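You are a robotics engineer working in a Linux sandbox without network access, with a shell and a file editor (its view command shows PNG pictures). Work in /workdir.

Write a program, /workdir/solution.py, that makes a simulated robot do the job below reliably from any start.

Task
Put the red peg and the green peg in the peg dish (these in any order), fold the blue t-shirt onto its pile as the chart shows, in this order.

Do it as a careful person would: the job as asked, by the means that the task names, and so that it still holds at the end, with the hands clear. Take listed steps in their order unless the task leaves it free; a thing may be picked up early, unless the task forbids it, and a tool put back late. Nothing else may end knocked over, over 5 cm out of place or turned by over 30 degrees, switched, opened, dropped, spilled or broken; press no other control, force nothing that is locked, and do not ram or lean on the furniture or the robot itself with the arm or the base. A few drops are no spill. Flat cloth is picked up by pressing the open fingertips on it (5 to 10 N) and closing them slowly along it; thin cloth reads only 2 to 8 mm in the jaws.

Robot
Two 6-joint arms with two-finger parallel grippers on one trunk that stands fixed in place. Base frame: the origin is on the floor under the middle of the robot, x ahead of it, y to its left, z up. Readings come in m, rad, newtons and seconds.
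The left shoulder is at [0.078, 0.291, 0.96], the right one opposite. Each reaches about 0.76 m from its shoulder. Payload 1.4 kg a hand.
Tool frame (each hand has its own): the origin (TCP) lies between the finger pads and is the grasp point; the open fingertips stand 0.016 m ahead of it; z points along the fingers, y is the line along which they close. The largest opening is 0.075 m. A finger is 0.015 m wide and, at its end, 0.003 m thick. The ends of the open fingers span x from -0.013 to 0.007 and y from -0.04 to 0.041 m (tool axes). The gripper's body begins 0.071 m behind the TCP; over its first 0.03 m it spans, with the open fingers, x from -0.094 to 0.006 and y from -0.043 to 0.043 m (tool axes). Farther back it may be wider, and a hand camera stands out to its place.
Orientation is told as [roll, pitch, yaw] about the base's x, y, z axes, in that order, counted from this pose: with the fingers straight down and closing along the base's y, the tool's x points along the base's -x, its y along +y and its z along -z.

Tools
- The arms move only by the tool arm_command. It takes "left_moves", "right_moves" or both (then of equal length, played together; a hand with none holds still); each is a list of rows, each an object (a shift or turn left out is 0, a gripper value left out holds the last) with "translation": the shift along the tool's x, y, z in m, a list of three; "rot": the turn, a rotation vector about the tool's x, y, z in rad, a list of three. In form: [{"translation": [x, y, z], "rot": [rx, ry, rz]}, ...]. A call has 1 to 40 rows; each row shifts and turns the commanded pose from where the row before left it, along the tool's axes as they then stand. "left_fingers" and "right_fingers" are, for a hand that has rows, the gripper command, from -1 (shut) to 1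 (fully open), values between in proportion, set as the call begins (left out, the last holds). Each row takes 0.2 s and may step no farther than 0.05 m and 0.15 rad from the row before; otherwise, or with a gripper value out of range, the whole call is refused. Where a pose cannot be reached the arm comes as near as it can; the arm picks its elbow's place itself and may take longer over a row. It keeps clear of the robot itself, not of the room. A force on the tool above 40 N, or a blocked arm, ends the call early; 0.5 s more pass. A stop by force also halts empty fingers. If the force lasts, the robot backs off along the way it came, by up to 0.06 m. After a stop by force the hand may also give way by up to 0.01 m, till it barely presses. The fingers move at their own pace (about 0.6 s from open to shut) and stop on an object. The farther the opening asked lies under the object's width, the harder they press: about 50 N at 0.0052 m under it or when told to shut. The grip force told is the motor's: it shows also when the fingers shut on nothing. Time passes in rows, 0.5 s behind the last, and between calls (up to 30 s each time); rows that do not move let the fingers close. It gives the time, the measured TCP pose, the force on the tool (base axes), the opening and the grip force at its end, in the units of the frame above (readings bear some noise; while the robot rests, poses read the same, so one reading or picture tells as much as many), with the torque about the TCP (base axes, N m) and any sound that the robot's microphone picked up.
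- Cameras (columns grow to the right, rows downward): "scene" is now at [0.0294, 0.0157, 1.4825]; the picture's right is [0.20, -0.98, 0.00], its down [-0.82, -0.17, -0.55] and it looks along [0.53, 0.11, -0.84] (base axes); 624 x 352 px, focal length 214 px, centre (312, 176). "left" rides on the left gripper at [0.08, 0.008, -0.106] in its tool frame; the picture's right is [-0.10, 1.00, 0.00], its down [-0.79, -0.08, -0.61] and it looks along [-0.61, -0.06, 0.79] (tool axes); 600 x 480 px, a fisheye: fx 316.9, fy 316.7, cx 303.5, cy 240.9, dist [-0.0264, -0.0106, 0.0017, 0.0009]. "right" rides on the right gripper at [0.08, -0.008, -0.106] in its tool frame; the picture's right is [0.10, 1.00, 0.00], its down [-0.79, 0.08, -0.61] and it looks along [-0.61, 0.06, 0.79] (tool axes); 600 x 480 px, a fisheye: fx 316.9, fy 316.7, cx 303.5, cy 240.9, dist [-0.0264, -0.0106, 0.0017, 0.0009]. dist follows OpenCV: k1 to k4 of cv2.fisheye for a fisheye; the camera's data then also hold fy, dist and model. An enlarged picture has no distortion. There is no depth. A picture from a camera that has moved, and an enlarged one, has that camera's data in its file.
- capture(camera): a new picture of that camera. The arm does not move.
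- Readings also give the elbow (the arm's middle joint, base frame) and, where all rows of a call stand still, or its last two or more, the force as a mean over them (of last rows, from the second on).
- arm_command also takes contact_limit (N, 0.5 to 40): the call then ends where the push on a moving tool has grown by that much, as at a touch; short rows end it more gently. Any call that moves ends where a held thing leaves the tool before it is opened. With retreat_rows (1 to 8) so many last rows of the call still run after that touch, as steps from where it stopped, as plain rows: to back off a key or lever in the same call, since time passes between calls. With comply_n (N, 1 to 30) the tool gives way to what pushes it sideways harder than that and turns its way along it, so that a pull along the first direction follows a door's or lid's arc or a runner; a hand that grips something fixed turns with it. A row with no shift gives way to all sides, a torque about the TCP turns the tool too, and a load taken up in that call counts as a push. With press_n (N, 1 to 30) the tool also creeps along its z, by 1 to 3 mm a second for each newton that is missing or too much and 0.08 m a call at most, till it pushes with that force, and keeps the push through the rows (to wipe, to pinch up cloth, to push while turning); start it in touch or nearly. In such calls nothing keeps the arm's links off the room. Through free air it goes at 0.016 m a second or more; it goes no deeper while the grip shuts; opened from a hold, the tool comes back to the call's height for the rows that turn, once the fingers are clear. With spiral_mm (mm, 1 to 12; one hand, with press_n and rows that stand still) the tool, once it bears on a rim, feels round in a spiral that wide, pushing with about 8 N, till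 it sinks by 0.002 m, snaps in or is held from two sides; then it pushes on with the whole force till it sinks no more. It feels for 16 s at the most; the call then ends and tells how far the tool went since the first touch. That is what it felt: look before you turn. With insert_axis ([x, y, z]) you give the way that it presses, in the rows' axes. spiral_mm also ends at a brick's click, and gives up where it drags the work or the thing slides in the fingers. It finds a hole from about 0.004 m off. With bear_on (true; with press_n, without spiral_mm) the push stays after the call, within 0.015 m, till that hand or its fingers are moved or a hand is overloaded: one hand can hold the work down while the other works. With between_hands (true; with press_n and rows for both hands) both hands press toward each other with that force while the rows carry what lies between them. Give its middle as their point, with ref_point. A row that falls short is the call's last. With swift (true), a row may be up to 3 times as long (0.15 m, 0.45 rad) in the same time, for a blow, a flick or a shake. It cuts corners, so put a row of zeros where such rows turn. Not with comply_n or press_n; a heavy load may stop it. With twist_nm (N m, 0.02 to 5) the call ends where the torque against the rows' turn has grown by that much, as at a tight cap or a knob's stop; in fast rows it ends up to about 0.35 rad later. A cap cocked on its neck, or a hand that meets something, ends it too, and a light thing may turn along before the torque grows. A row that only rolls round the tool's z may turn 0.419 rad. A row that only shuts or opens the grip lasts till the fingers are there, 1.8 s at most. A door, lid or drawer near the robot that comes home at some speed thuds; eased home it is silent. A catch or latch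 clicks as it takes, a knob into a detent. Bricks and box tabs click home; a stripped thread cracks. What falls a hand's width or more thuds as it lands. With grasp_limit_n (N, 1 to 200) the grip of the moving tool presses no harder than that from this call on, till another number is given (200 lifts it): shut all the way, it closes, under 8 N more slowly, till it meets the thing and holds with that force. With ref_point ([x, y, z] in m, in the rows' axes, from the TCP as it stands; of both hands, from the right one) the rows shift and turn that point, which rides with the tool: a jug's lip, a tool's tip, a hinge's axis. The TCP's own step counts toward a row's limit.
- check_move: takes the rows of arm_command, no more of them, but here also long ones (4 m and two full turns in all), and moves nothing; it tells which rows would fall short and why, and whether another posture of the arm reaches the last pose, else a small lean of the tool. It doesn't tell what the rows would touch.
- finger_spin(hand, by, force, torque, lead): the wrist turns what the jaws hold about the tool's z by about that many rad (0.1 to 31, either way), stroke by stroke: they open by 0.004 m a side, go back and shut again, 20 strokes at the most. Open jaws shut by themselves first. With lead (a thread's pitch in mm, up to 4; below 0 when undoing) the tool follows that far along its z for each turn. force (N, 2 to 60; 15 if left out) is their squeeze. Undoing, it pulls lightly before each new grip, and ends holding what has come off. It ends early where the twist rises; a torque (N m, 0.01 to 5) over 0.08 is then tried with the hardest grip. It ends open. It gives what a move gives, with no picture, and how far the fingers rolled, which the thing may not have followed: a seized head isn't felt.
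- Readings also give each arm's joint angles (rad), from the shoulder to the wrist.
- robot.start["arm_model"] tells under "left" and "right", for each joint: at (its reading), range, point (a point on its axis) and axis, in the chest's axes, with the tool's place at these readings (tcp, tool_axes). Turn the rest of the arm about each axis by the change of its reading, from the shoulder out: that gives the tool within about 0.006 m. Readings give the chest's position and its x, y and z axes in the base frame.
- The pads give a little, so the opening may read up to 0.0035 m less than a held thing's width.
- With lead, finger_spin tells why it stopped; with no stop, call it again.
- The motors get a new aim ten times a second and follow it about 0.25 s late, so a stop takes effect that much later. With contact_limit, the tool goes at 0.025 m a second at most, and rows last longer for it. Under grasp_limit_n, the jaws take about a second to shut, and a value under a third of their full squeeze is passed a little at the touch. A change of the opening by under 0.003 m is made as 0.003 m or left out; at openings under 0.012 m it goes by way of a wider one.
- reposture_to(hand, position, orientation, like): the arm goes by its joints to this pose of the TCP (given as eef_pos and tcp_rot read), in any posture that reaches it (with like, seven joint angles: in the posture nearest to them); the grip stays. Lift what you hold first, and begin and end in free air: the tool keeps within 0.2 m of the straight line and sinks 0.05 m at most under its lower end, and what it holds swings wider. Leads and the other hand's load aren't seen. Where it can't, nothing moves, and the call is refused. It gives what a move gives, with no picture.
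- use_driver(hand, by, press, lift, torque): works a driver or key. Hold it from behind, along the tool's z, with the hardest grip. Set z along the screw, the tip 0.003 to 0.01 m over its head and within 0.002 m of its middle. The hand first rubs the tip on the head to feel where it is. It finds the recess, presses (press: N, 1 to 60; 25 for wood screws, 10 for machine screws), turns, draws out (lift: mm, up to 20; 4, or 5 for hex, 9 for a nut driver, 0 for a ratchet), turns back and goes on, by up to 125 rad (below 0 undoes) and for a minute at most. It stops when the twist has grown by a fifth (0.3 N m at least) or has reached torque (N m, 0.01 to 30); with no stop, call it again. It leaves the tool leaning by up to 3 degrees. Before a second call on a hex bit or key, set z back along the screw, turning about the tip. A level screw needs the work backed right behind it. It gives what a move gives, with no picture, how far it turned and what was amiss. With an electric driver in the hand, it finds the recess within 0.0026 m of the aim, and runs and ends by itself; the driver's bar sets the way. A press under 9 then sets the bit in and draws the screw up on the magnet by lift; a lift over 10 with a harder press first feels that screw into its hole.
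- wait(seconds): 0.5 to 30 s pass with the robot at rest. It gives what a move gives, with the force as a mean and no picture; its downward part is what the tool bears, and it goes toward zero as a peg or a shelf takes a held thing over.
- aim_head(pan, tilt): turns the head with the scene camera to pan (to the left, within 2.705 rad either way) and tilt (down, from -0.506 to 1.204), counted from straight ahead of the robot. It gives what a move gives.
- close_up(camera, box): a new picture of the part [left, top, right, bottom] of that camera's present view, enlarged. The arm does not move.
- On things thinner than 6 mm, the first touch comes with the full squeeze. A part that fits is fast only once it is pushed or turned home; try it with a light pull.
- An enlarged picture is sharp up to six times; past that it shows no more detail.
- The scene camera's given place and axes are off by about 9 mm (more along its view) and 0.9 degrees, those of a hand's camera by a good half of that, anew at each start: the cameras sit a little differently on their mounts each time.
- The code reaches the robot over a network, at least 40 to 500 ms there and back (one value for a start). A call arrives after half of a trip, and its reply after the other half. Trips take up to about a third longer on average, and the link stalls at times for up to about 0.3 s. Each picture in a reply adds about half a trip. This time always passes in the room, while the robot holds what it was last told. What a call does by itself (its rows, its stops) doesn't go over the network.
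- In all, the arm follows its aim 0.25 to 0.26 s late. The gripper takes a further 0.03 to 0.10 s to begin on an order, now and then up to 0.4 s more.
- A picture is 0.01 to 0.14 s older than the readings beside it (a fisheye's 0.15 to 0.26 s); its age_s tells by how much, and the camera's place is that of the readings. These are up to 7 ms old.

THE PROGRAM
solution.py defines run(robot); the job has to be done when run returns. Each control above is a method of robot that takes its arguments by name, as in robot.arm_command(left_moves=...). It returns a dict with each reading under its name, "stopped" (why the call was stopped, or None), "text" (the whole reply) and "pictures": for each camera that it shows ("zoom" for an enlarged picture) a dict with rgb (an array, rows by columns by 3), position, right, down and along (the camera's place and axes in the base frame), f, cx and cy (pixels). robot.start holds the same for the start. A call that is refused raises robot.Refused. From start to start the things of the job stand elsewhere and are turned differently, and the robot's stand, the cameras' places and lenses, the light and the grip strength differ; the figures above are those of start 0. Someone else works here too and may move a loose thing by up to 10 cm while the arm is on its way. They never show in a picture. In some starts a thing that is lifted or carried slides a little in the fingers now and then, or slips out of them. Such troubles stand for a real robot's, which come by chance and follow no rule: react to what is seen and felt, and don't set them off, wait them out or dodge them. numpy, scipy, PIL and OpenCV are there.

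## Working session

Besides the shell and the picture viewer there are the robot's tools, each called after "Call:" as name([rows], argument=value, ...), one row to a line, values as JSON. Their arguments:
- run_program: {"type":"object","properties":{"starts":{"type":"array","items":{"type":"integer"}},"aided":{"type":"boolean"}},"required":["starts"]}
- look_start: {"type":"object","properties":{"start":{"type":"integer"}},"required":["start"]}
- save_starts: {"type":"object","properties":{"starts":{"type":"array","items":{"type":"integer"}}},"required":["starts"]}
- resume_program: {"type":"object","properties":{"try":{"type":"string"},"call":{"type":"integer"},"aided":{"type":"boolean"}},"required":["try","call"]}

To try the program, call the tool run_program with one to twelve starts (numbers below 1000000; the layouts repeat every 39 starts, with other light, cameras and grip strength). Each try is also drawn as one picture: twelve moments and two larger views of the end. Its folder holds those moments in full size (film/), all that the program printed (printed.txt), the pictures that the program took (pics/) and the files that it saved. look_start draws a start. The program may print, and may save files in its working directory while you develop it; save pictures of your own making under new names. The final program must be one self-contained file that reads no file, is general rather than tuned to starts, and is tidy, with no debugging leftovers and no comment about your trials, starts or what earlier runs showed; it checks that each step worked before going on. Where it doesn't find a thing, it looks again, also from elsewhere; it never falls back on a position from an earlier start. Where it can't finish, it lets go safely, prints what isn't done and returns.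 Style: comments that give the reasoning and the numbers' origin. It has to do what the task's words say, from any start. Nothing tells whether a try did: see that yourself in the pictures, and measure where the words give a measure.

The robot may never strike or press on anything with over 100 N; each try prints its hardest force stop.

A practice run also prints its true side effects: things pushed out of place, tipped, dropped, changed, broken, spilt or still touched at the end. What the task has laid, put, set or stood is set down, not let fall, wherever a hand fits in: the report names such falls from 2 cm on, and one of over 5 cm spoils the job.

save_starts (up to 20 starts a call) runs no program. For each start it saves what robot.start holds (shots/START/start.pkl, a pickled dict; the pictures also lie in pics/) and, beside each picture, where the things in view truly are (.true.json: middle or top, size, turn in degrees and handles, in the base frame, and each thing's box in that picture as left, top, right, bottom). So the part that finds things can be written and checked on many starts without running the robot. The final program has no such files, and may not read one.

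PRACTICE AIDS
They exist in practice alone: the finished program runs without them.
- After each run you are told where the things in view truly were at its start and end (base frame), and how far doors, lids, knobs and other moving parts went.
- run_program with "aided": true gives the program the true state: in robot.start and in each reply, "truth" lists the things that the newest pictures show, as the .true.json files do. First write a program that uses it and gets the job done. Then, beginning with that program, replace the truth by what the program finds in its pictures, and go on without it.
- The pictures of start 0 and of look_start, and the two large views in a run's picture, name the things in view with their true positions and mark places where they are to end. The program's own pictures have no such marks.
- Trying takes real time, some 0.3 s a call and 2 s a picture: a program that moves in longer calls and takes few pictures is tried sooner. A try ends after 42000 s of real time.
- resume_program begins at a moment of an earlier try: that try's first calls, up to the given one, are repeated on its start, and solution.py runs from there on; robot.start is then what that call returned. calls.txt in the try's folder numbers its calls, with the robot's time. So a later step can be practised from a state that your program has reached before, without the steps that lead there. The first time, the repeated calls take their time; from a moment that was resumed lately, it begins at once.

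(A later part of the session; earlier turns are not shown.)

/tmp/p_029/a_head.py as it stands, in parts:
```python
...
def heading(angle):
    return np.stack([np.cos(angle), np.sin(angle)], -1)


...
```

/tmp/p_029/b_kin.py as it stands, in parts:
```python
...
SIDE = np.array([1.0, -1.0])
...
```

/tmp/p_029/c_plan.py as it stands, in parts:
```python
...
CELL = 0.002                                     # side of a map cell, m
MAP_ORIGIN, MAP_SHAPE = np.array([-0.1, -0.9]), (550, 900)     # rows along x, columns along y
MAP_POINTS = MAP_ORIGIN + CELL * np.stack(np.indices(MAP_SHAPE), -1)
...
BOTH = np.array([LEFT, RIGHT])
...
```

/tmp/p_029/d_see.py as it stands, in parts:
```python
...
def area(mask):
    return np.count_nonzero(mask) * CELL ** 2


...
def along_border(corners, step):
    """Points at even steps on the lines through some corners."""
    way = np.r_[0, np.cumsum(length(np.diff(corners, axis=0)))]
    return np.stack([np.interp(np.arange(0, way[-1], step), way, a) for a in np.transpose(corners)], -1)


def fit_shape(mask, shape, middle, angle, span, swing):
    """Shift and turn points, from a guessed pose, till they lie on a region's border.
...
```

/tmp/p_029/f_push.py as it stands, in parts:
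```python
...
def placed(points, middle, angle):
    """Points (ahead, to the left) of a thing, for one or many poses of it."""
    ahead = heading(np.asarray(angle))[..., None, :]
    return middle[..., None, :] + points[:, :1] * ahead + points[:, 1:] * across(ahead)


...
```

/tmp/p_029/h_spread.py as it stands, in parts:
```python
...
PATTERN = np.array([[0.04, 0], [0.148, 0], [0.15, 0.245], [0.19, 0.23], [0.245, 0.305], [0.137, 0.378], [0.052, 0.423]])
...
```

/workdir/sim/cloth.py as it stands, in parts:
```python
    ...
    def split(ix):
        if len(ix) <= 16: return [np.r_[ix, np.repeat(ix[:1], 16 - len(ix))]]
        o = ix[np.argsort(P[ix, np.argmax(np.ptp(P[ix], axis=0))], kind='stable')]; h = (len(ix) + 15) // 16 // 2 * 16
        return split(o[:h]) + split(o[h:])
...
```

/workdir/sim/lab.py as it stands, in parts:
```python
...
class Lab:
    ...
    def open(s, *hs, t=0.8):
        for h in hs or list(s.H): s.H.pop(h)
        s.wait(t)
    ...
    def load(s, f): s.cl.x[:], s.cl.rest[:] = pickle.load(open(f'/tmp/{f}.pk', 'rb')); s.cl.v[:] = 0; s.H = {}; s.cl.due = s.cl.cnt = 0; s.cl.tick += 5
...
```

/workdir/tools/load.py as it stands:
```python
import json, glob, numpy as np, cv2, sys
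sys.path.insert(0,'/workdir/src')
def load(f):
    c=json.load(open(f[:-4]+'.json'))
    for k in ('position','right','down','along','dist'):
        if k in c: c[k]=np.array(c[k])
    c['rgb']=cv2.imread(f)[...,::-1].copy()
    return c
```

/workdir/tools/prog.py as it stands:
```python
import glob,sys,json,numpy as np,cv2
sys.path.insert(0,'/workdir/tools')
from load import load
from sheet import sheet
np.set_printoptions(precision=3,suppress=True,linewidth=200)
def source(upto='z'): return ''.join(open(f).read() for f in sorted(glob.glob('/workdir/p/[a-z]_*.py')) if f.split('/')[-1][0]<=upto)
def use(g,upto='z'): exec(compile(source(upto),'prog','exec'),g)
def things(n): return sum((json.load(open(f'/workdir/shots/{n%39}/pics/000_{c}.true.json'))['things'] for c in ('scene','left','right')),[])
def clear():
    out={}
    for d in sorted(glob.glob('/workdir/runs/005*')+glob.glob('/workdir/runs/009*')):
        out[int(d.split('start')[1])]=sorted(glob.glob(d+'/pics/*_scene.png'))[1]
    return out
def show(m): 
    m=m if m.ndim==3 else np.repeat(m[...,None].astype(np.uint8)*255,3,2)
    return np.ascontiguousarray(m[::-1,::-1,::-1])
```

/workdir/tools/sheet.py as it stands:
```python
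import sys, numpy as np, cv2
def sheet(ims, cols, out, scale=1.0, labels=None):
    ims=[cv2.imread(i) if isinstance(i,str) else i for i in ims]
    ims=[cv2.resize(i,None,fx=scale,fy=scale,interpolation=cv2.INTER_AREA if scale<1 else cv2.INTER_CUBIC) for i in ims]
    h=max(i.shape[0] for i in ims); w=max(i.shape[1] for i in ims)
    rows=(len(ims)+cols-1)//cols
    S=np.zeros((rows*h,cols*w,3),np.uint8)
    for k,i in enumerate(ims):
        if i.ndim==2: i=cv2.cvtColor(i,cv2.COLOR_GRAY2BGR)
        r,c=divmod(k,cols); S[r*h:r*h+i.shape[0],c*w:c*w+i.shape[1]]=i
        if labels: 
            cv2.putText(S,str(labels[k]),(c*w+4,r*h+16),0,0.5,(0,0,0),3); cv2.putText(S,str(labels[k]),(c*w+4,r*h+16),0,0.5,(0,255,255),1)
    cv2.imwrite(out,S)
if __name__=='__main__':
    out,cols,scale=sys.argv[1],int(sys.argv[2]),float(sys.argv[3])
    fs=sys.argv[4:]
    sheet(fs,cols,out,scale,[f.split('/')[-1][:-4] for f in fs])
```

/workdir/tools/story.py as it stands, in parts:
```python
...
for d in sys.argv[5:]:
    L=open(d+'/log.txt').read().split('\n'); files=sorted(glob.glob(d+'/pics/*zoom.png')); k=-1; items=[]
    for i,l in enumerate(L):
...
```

View /workdir/view/a.png

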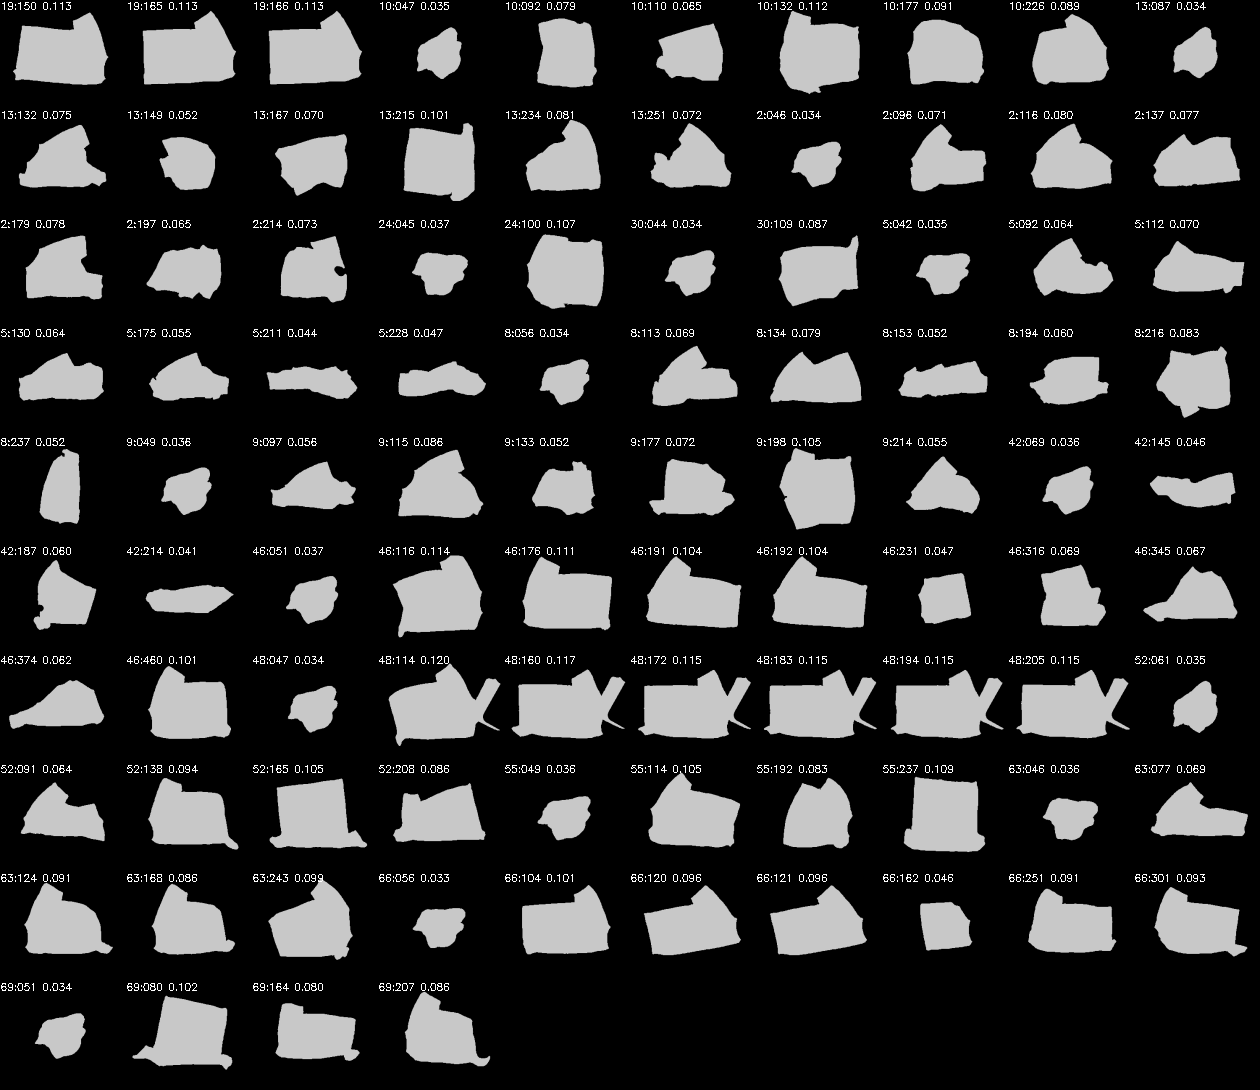

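```bash
cd /workdir && python tools/story.py view/b.png 5 0.43 'lie' runs/029_start*
```

```text
50
```

View /workdir/view/b.png

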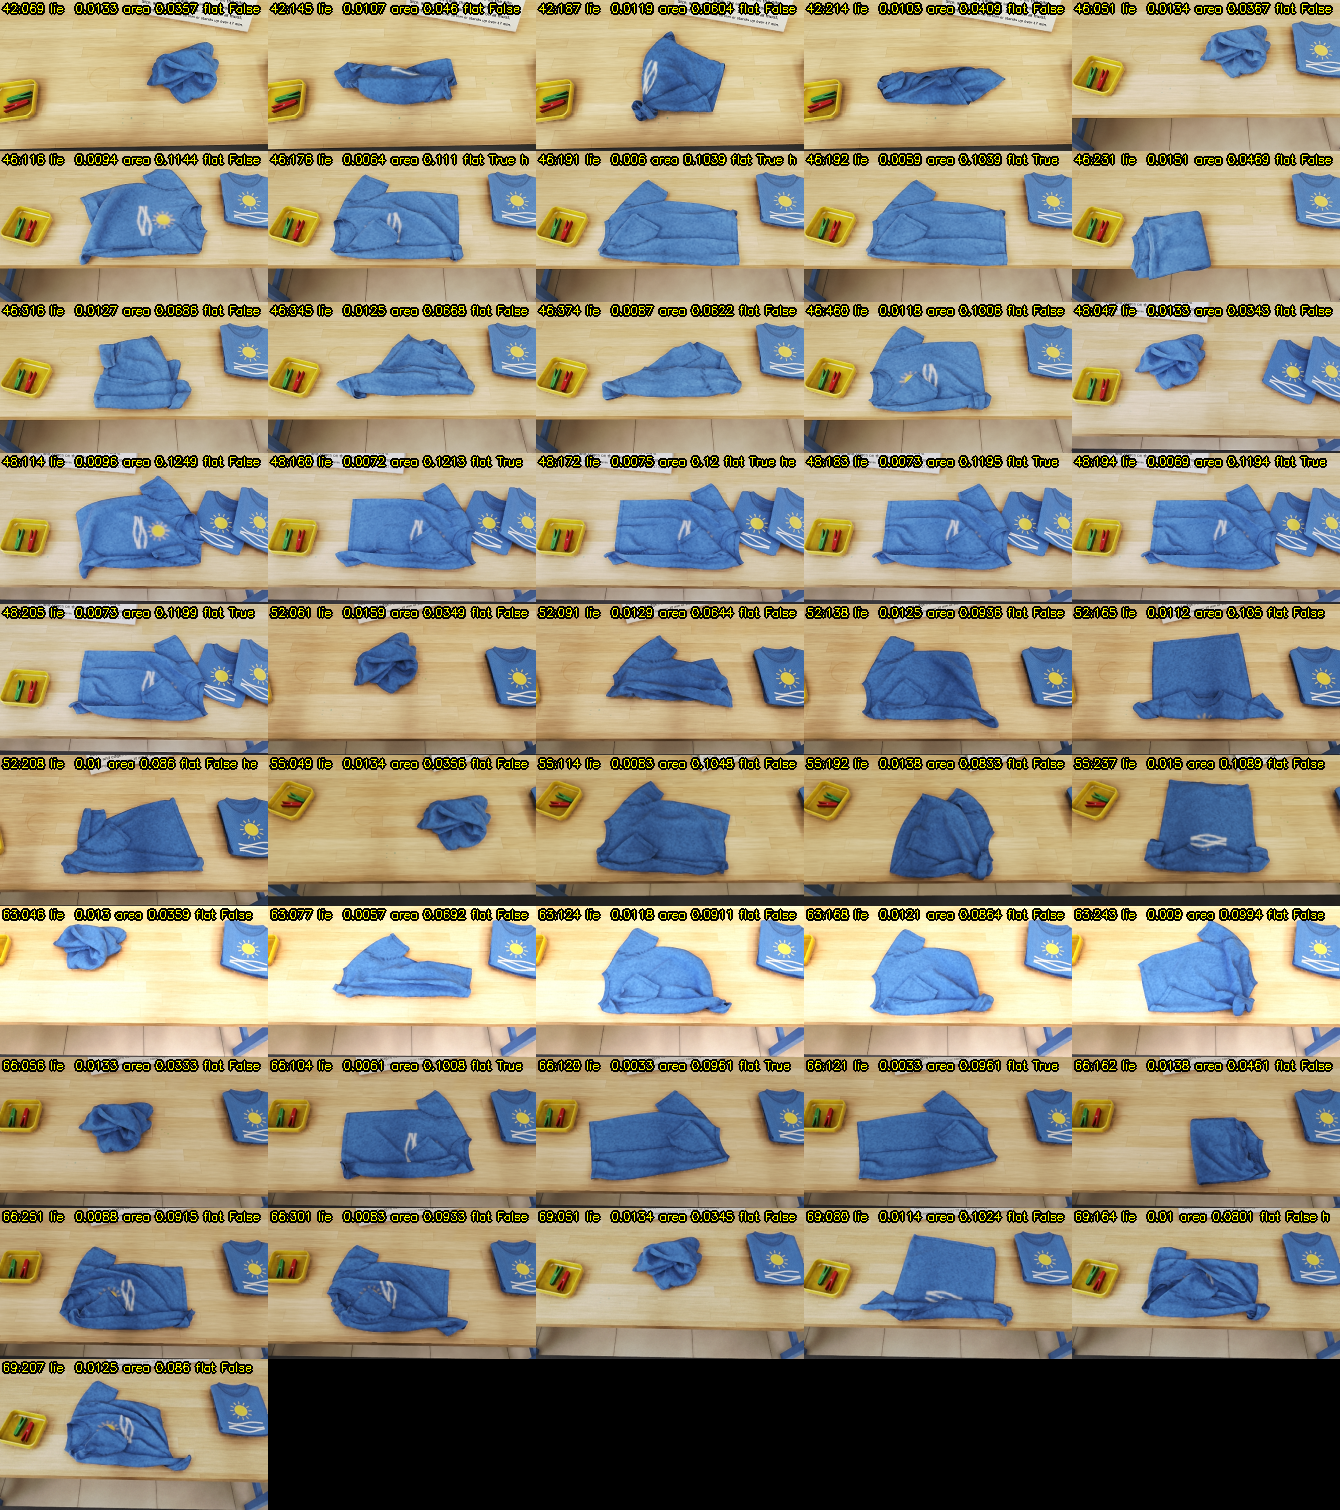

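```bash
cd /workdir && cat > /tmp/l3.py <<'E'
import sys,pickle,re,time; sys.path.insert(0,'/workdir/tools')
from prog import *
use(globals(),'h')
def note(*a): pass
D=pickle.load(open('/tmp/lies.pkl','rb'))
ims=[]
for d in D:
    m=d['cloth']
    if area(m)<0.055: continue
    L=open('runs/'+glob.glob('runs/*'+d['run'].split('/')[-1])[0].split('/')[-1]+'/log.txt').read()
    turn=float(re.search(r'# stage \[.*\] (\S+)',L)[1]); out=heading(turn)
    edge=along_border(PATTERN,0.016)-[0.1,0.2]; start=MAP_POINTS[m].mean(0)+0.08*out
    t=time.time()
    fits=[fit_shape(m,edge*[1,-SIDE[h]],start,turn,0.12,0.7) for h in BOTH]
    full=[fit_shape(m,edge[edge[:,0]<0.08]*[1,-SIDE[h]],*fits[h][1:],0.012,0.12) for h in BOTH]
    up=edge[(edge[:,1]>-0.1)&(edge[:,0]<0.11)]
    upper=[fit_shape(m,up*[1,-SIDE[h]],start,turn,0.12,0.7) for h in BOTH]
    U=along_border(np.array([[-0.2,0.148],[0,0.148],[0,-0.148],[-0.2,-0.148]]),0.016)+[0.1,0]
    hem=fit_shape(m,U,start,turn,0.12,0.7)
    h=int(np.argmin([f[0] for f in upper]))
    print(d['name'],'%.3f'%area(m),'full %.4f %.4f'%(full[0][0],full[1][0]),'upper %.4f %.4f'%(upper[0][0],upper[1][0]),'turn %.2f'%(upper[h][2]-turn),'hem %.4f'%hem[0],'%.1f'%(time.time()-t))
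    im=np.repeat((m*120).astype(np.uint8)[...,None],3,2)
    for pts,c in ((placed(up*[1,-SIDE[h]],upper[h][1],upper[h][2]),(0,255,255)),(placed(U,hem[1],hem[2]),(0,0,255))):
        for p in (pts-MAP_ORIGIN)/CELL: cv2.circle(im,(int(p[1]),int(p[0])),2,c,-1)
    i,j=((MAP_POINTS[m].mean(0)-MAP_ORIGIN)/CELL).astype(int)
    M=np.pad(im,((200,200),(200,200),(0,0)))[i+200-120:i+200+140,j+200-150:j+200+150][::-1,::-1]
    im=cv2.resize(M,None,fx=.44,fy=.44,interpolation=cv2.INTER_AREA)
    cv2.putText(im,d['name']+' f%.0f u%.0f h%.0f'%(1e4*min(f[0] for f in full),1e4*upper[h][0],1e4*hem[0]),(0,9),0,.3,(255,255,255),1); ims.append(im)
while len(ims)%10: ims.append(ims[0]*0)
cv2.imwrite('view/a.png',np.vstack([np.hstack(ims[k:k+10]) for k in range(0,len(ims),10)]))
E
python /tmp/l3.py | tail -80
```

```text
19:150 0.113 full 0.0043 0.0087 upper 0.0049 0.0105 turn -0.16 hem 0.0118 0.1
19:165 0.113 full 0.0044 0.0085 upper 0.0045 0.0112 turn -0.02 hem 0.0117 0.1
19:166 0.113 full 0.0044 0.0085 upper 0.0045 0.0112 turn -0.02 hem 0.0117 0.1
10:092 0.079 full 0.0162 0.0162 upper 0.0117 0.0127 turn -0.37 hem 0.0137 0.1
10:110 0.065 full 0.0156 0.0113 upper 0.0116 0.0111 turn 0.35 hem 0.0093 0.1
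10:132 0.112 full 0.0112 0.0111 upper 0.0104 0.0056 turn 0.23 hem 0.0124 0.1
10:177 0.091 full 0.0151 0.0152 upper 0.0109 0.0115 turn 0.79 hem 0.0129 0.1
10:226 0.089 full 0.0132 0.0166 upper 0.0055 0.0119 turn 0.05 hem 0.0130 0.1
13:132 0.075 full 0.0166 0.0137 upper 0.0135 0.0106 turn -0.70 hem 0.0132 0.1
13:167 0.070 full 0.0117 0.0123 upper 0.0119 0.0120 turn -0.54 hem 0.0093 0.1
13:215 0.101 full 0.0109 0.0139 upper 0.0097 0.0109 turn -0.40 hem 0.0111 0.1
13:234 0.081 full 0.0117 0.0099 upper 0.0111 0.0109 turn 0.73 hem 0.0132 0.1
13:251 0.072 full 0.0137 0.0162 upper 0.0079 0.0124 turn 0.30 hem 0.0122 0.1
2:096 0.071 full 0.0148 0.0123 upper 0.0117 0.0065 turn -0.14 hem 0.0119 0.1
2:116 0.080 full 0.0130 0.0133 upper 0.0117 0.0061 turn -0.26 hem 0.0113 0.1
2:137 0.077 full 0.0138 0.0114 upper 0.0093 0.0101 turn -0.26 hem 0.0128 0.1
2:179 0.078 full 0.0168 0.0130 upper 0.0132 0.0074 turn -0.75 hem 0.0132 0.1
2:197 0.065 full 0.0158 0.0120 upper 0.0102 0.0111 turn -0.58 hem 0.0106 0.1
2:214 0.073 full 0.0144 0.0154 upper 0.0081 0.0109 turn -0.23 hem 0.0108 0.1
24:100 0.107 full 0.0133 0.0124 upper 0.0084 0.0081 turn 0.07 hem 0.0128 0.1
30:109 0.087 full 0.0105 0.0137 upper 0.0111 0.0114 turn -0.47 hem 0.0110 0.1
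5:092 0.064 full 0.0159 0.0131 upper 0.0133 0.0080 turn -0.30 hem 0.0127 0.1
5:112 0.070 full 0.0115 0.0068 upper 0.0116 0.0084 turn -0.12 hem 0.0128 0.1
5:130 0.064 full 0.0149 0.0127 upper 0.0099 0.0108 turn -0.70 hem 0.0123 0.1
5:175 0.055 full 0.0126 0.0136 upper 0.0118 0.0091 turn -0.51 hem 0.0128 0.1
8:113 0.069 full 0.0136 0.0132 upper 0.0127 0.0065 turn -0.23 hem 0.0116 0.1
8:134 0.079 full 0.0131 0.0096 upper 0.0090 0.0100 turn -0.23 hem 0.0130 0.1
8:194 0.060 full 0.0164 0.0125 upper 0.0132 0.0103 turn -0.79 hem 0.0116 0.1
8:216 0.083 full 0.0132 0.0139 upper 0.0084 0.0098 turn -0.37 hem 0.0108 0.1
9:097 0.056 full 0.0131 0.0135 upper 0.0121 0.0087 turn -0.30 hem 0.0116 0.1
9:115 0.086 full 0.0148 0.0138 upper 0.0130 0.0063 turn -0.63 hem 0.0128 0.1
9:177 0.072 full 0.0143 0.0155 upper 0.0117 0.0112 turn 0.40 hem 0.0111 0.1
9:198 0.105 full 0.0125 0.0116 upper 0.0085 0.0054 turn 0.12 hem 0.0122 0.1
9:214 0.055 full 0.0156 0.0146 upper 0.0116 0.0090 turn -0.14 hem 0.0105 0.1
42:187 0.060 full 0.0119 0.0122 upper 0.0086 0.0113 turn -0.79 hem 0.0119 0.1
46:116 0.114 full 0.0094 0.0118 upper 0.0062 0.0114 turn 0.03 hem 0.0124 0.1
46:176 0.111 full 0.0089 0.0064 upper 0.0114 0.0057 turn 0.07 hem 0.0119 0.1
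46:191 0.104 full 0.0086 0.0060 upper 0.0109 0.0039 turn -0.09 hem 0.0122 0.1
46:192 0.104 full 0.0086 0.0059 upper 0.0109 0.0039 turn -0.09 hem 0.0122 0.1
46:316 0.069 full 0.0127 0.0145 upper 0.0116 0.0107 turn -0.79 hem 0.0139 0.1
46:345 0.067 full 0.0125 0.0164 upper 0.0100 0.0119 turn 0.72 hem 0.0132 0.1
46:374 0.062 full 0.0087 0.0117 upper 0.0103 0.0116 turn 0.51 hem 0.0124 0.1
46:460 0.101 full 0.0125 0.0118 upper 0.0093 0.0051 turn 0.12 hem 0.0132 0.1
48:114 0.120 full 0.0096 0.0103 upper 0.0049 0.0113 turn 0.05 hem 0.0124 0.1
48:160 0.117 full 0.0076 0.0094 upper 0.0085 0.0114 turn -0.12 hem 0.0117 0.1
48:172 0.115 full 0.0076 0.0087 upper 0.0084 0.0112 turn -0.09 hem 0.0116 0.1
48:183 0.115 full 0.0073 0.0088 upper 0.0084 0.0113 turn -0.07 hem 0.0116 0.1
48:194 0.115 full 0.0069 0.0090 upper 0.0084 0.0113 turn -0.09 hem 0.0117 0.1
48:205 0.115 full 0.0073 0.0088 upper 0.0083 0.0111 turn -0.09 hem 0.0116 0.1
52:091 0.064 full 0.0151 0.0129 upper 0.0118 0.0058 turn -0.16 hem 0.0130 0.1
52:138 0.094 full 0.0125 0.0129 upper 0.0098 0.0054 turn 0.16 hem 0.0123 0.1
52:165 0.105 full 0.0154 0.0112 upper 0.0109 0.0106 turn 0.59 hem 0.0094 0.1
52:208 0.086 full 0.0122 0.0100 upper 0.0115 0.0087 turn 0.42 hem 0.0118 0.1
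55:114 0.105 full 0.0109 0.0083 upper 0.0112 0.0048 turn -0.07 hem 0.0124 0.1
55:192 0.083 full 0.0138 0.0159 upper 0.0076 0.0115 turn -0.33 hem 0.0121 0.1
55:237 0.109 full 0.0150 0.0155 upper 0.0106 0.0111 turn -0.54 hem 0.0055 0.1
63:077 0.069 full 0.0120 0.0057 upper 0.0127 0.0054 turn -0.28 hem 0.0127 0.1
63:124 0.091 full 0.0118 0.0141 upper 0.0125 0.0072 turn -0.00 hem 0.0119 0.1
63:168 0.086 full 0.0121 0.0139 upper 0.0125 0.0068 turn 0.07 hem 0.0118 0.1
63:243 0.099 full 0.0090 0.0094 upper 0.0075 0.0097 turn 0.23 hem 0.0122 0.1
66:104 0.101 full 0.0061 0.0086 upper 0.0055 0.0111 turn -0.07 hem 0.0116 0.1
66:120 0.096 full 0.0033 0.0093 upper 0.0043 0.0108 turn 0.16 hem 0.0120 0.1
66:121 0.096 full 0.0033 0.0093 upper 0.0041 0.0108 turn 0.16 hem 0.0120 0.1
66:251 0.091 full 0.0091 0.0088 upper 0.0104 0.0076 turn 0.17 hem 0.0128 0.1
66:301 0.093 full 0.0087 0.0083 upper 0.0114 0.0078 turn 0.09 hem 0.0123 0.1
69:080 0.102 full 0.0125 0.0114 upper 0.0106 0.0110 turn -0.66 hem 0.0072 0.1
69:164 0.080 full 0.0114 0.0100 upper 0.0120 0.0099 turn 0.35 hem 0.0120 0.1
69:207 0.086 full 0.0125 0.0147 upper 0.0126 0.0093 turn 0.05 hem 0.0119 0.1
```

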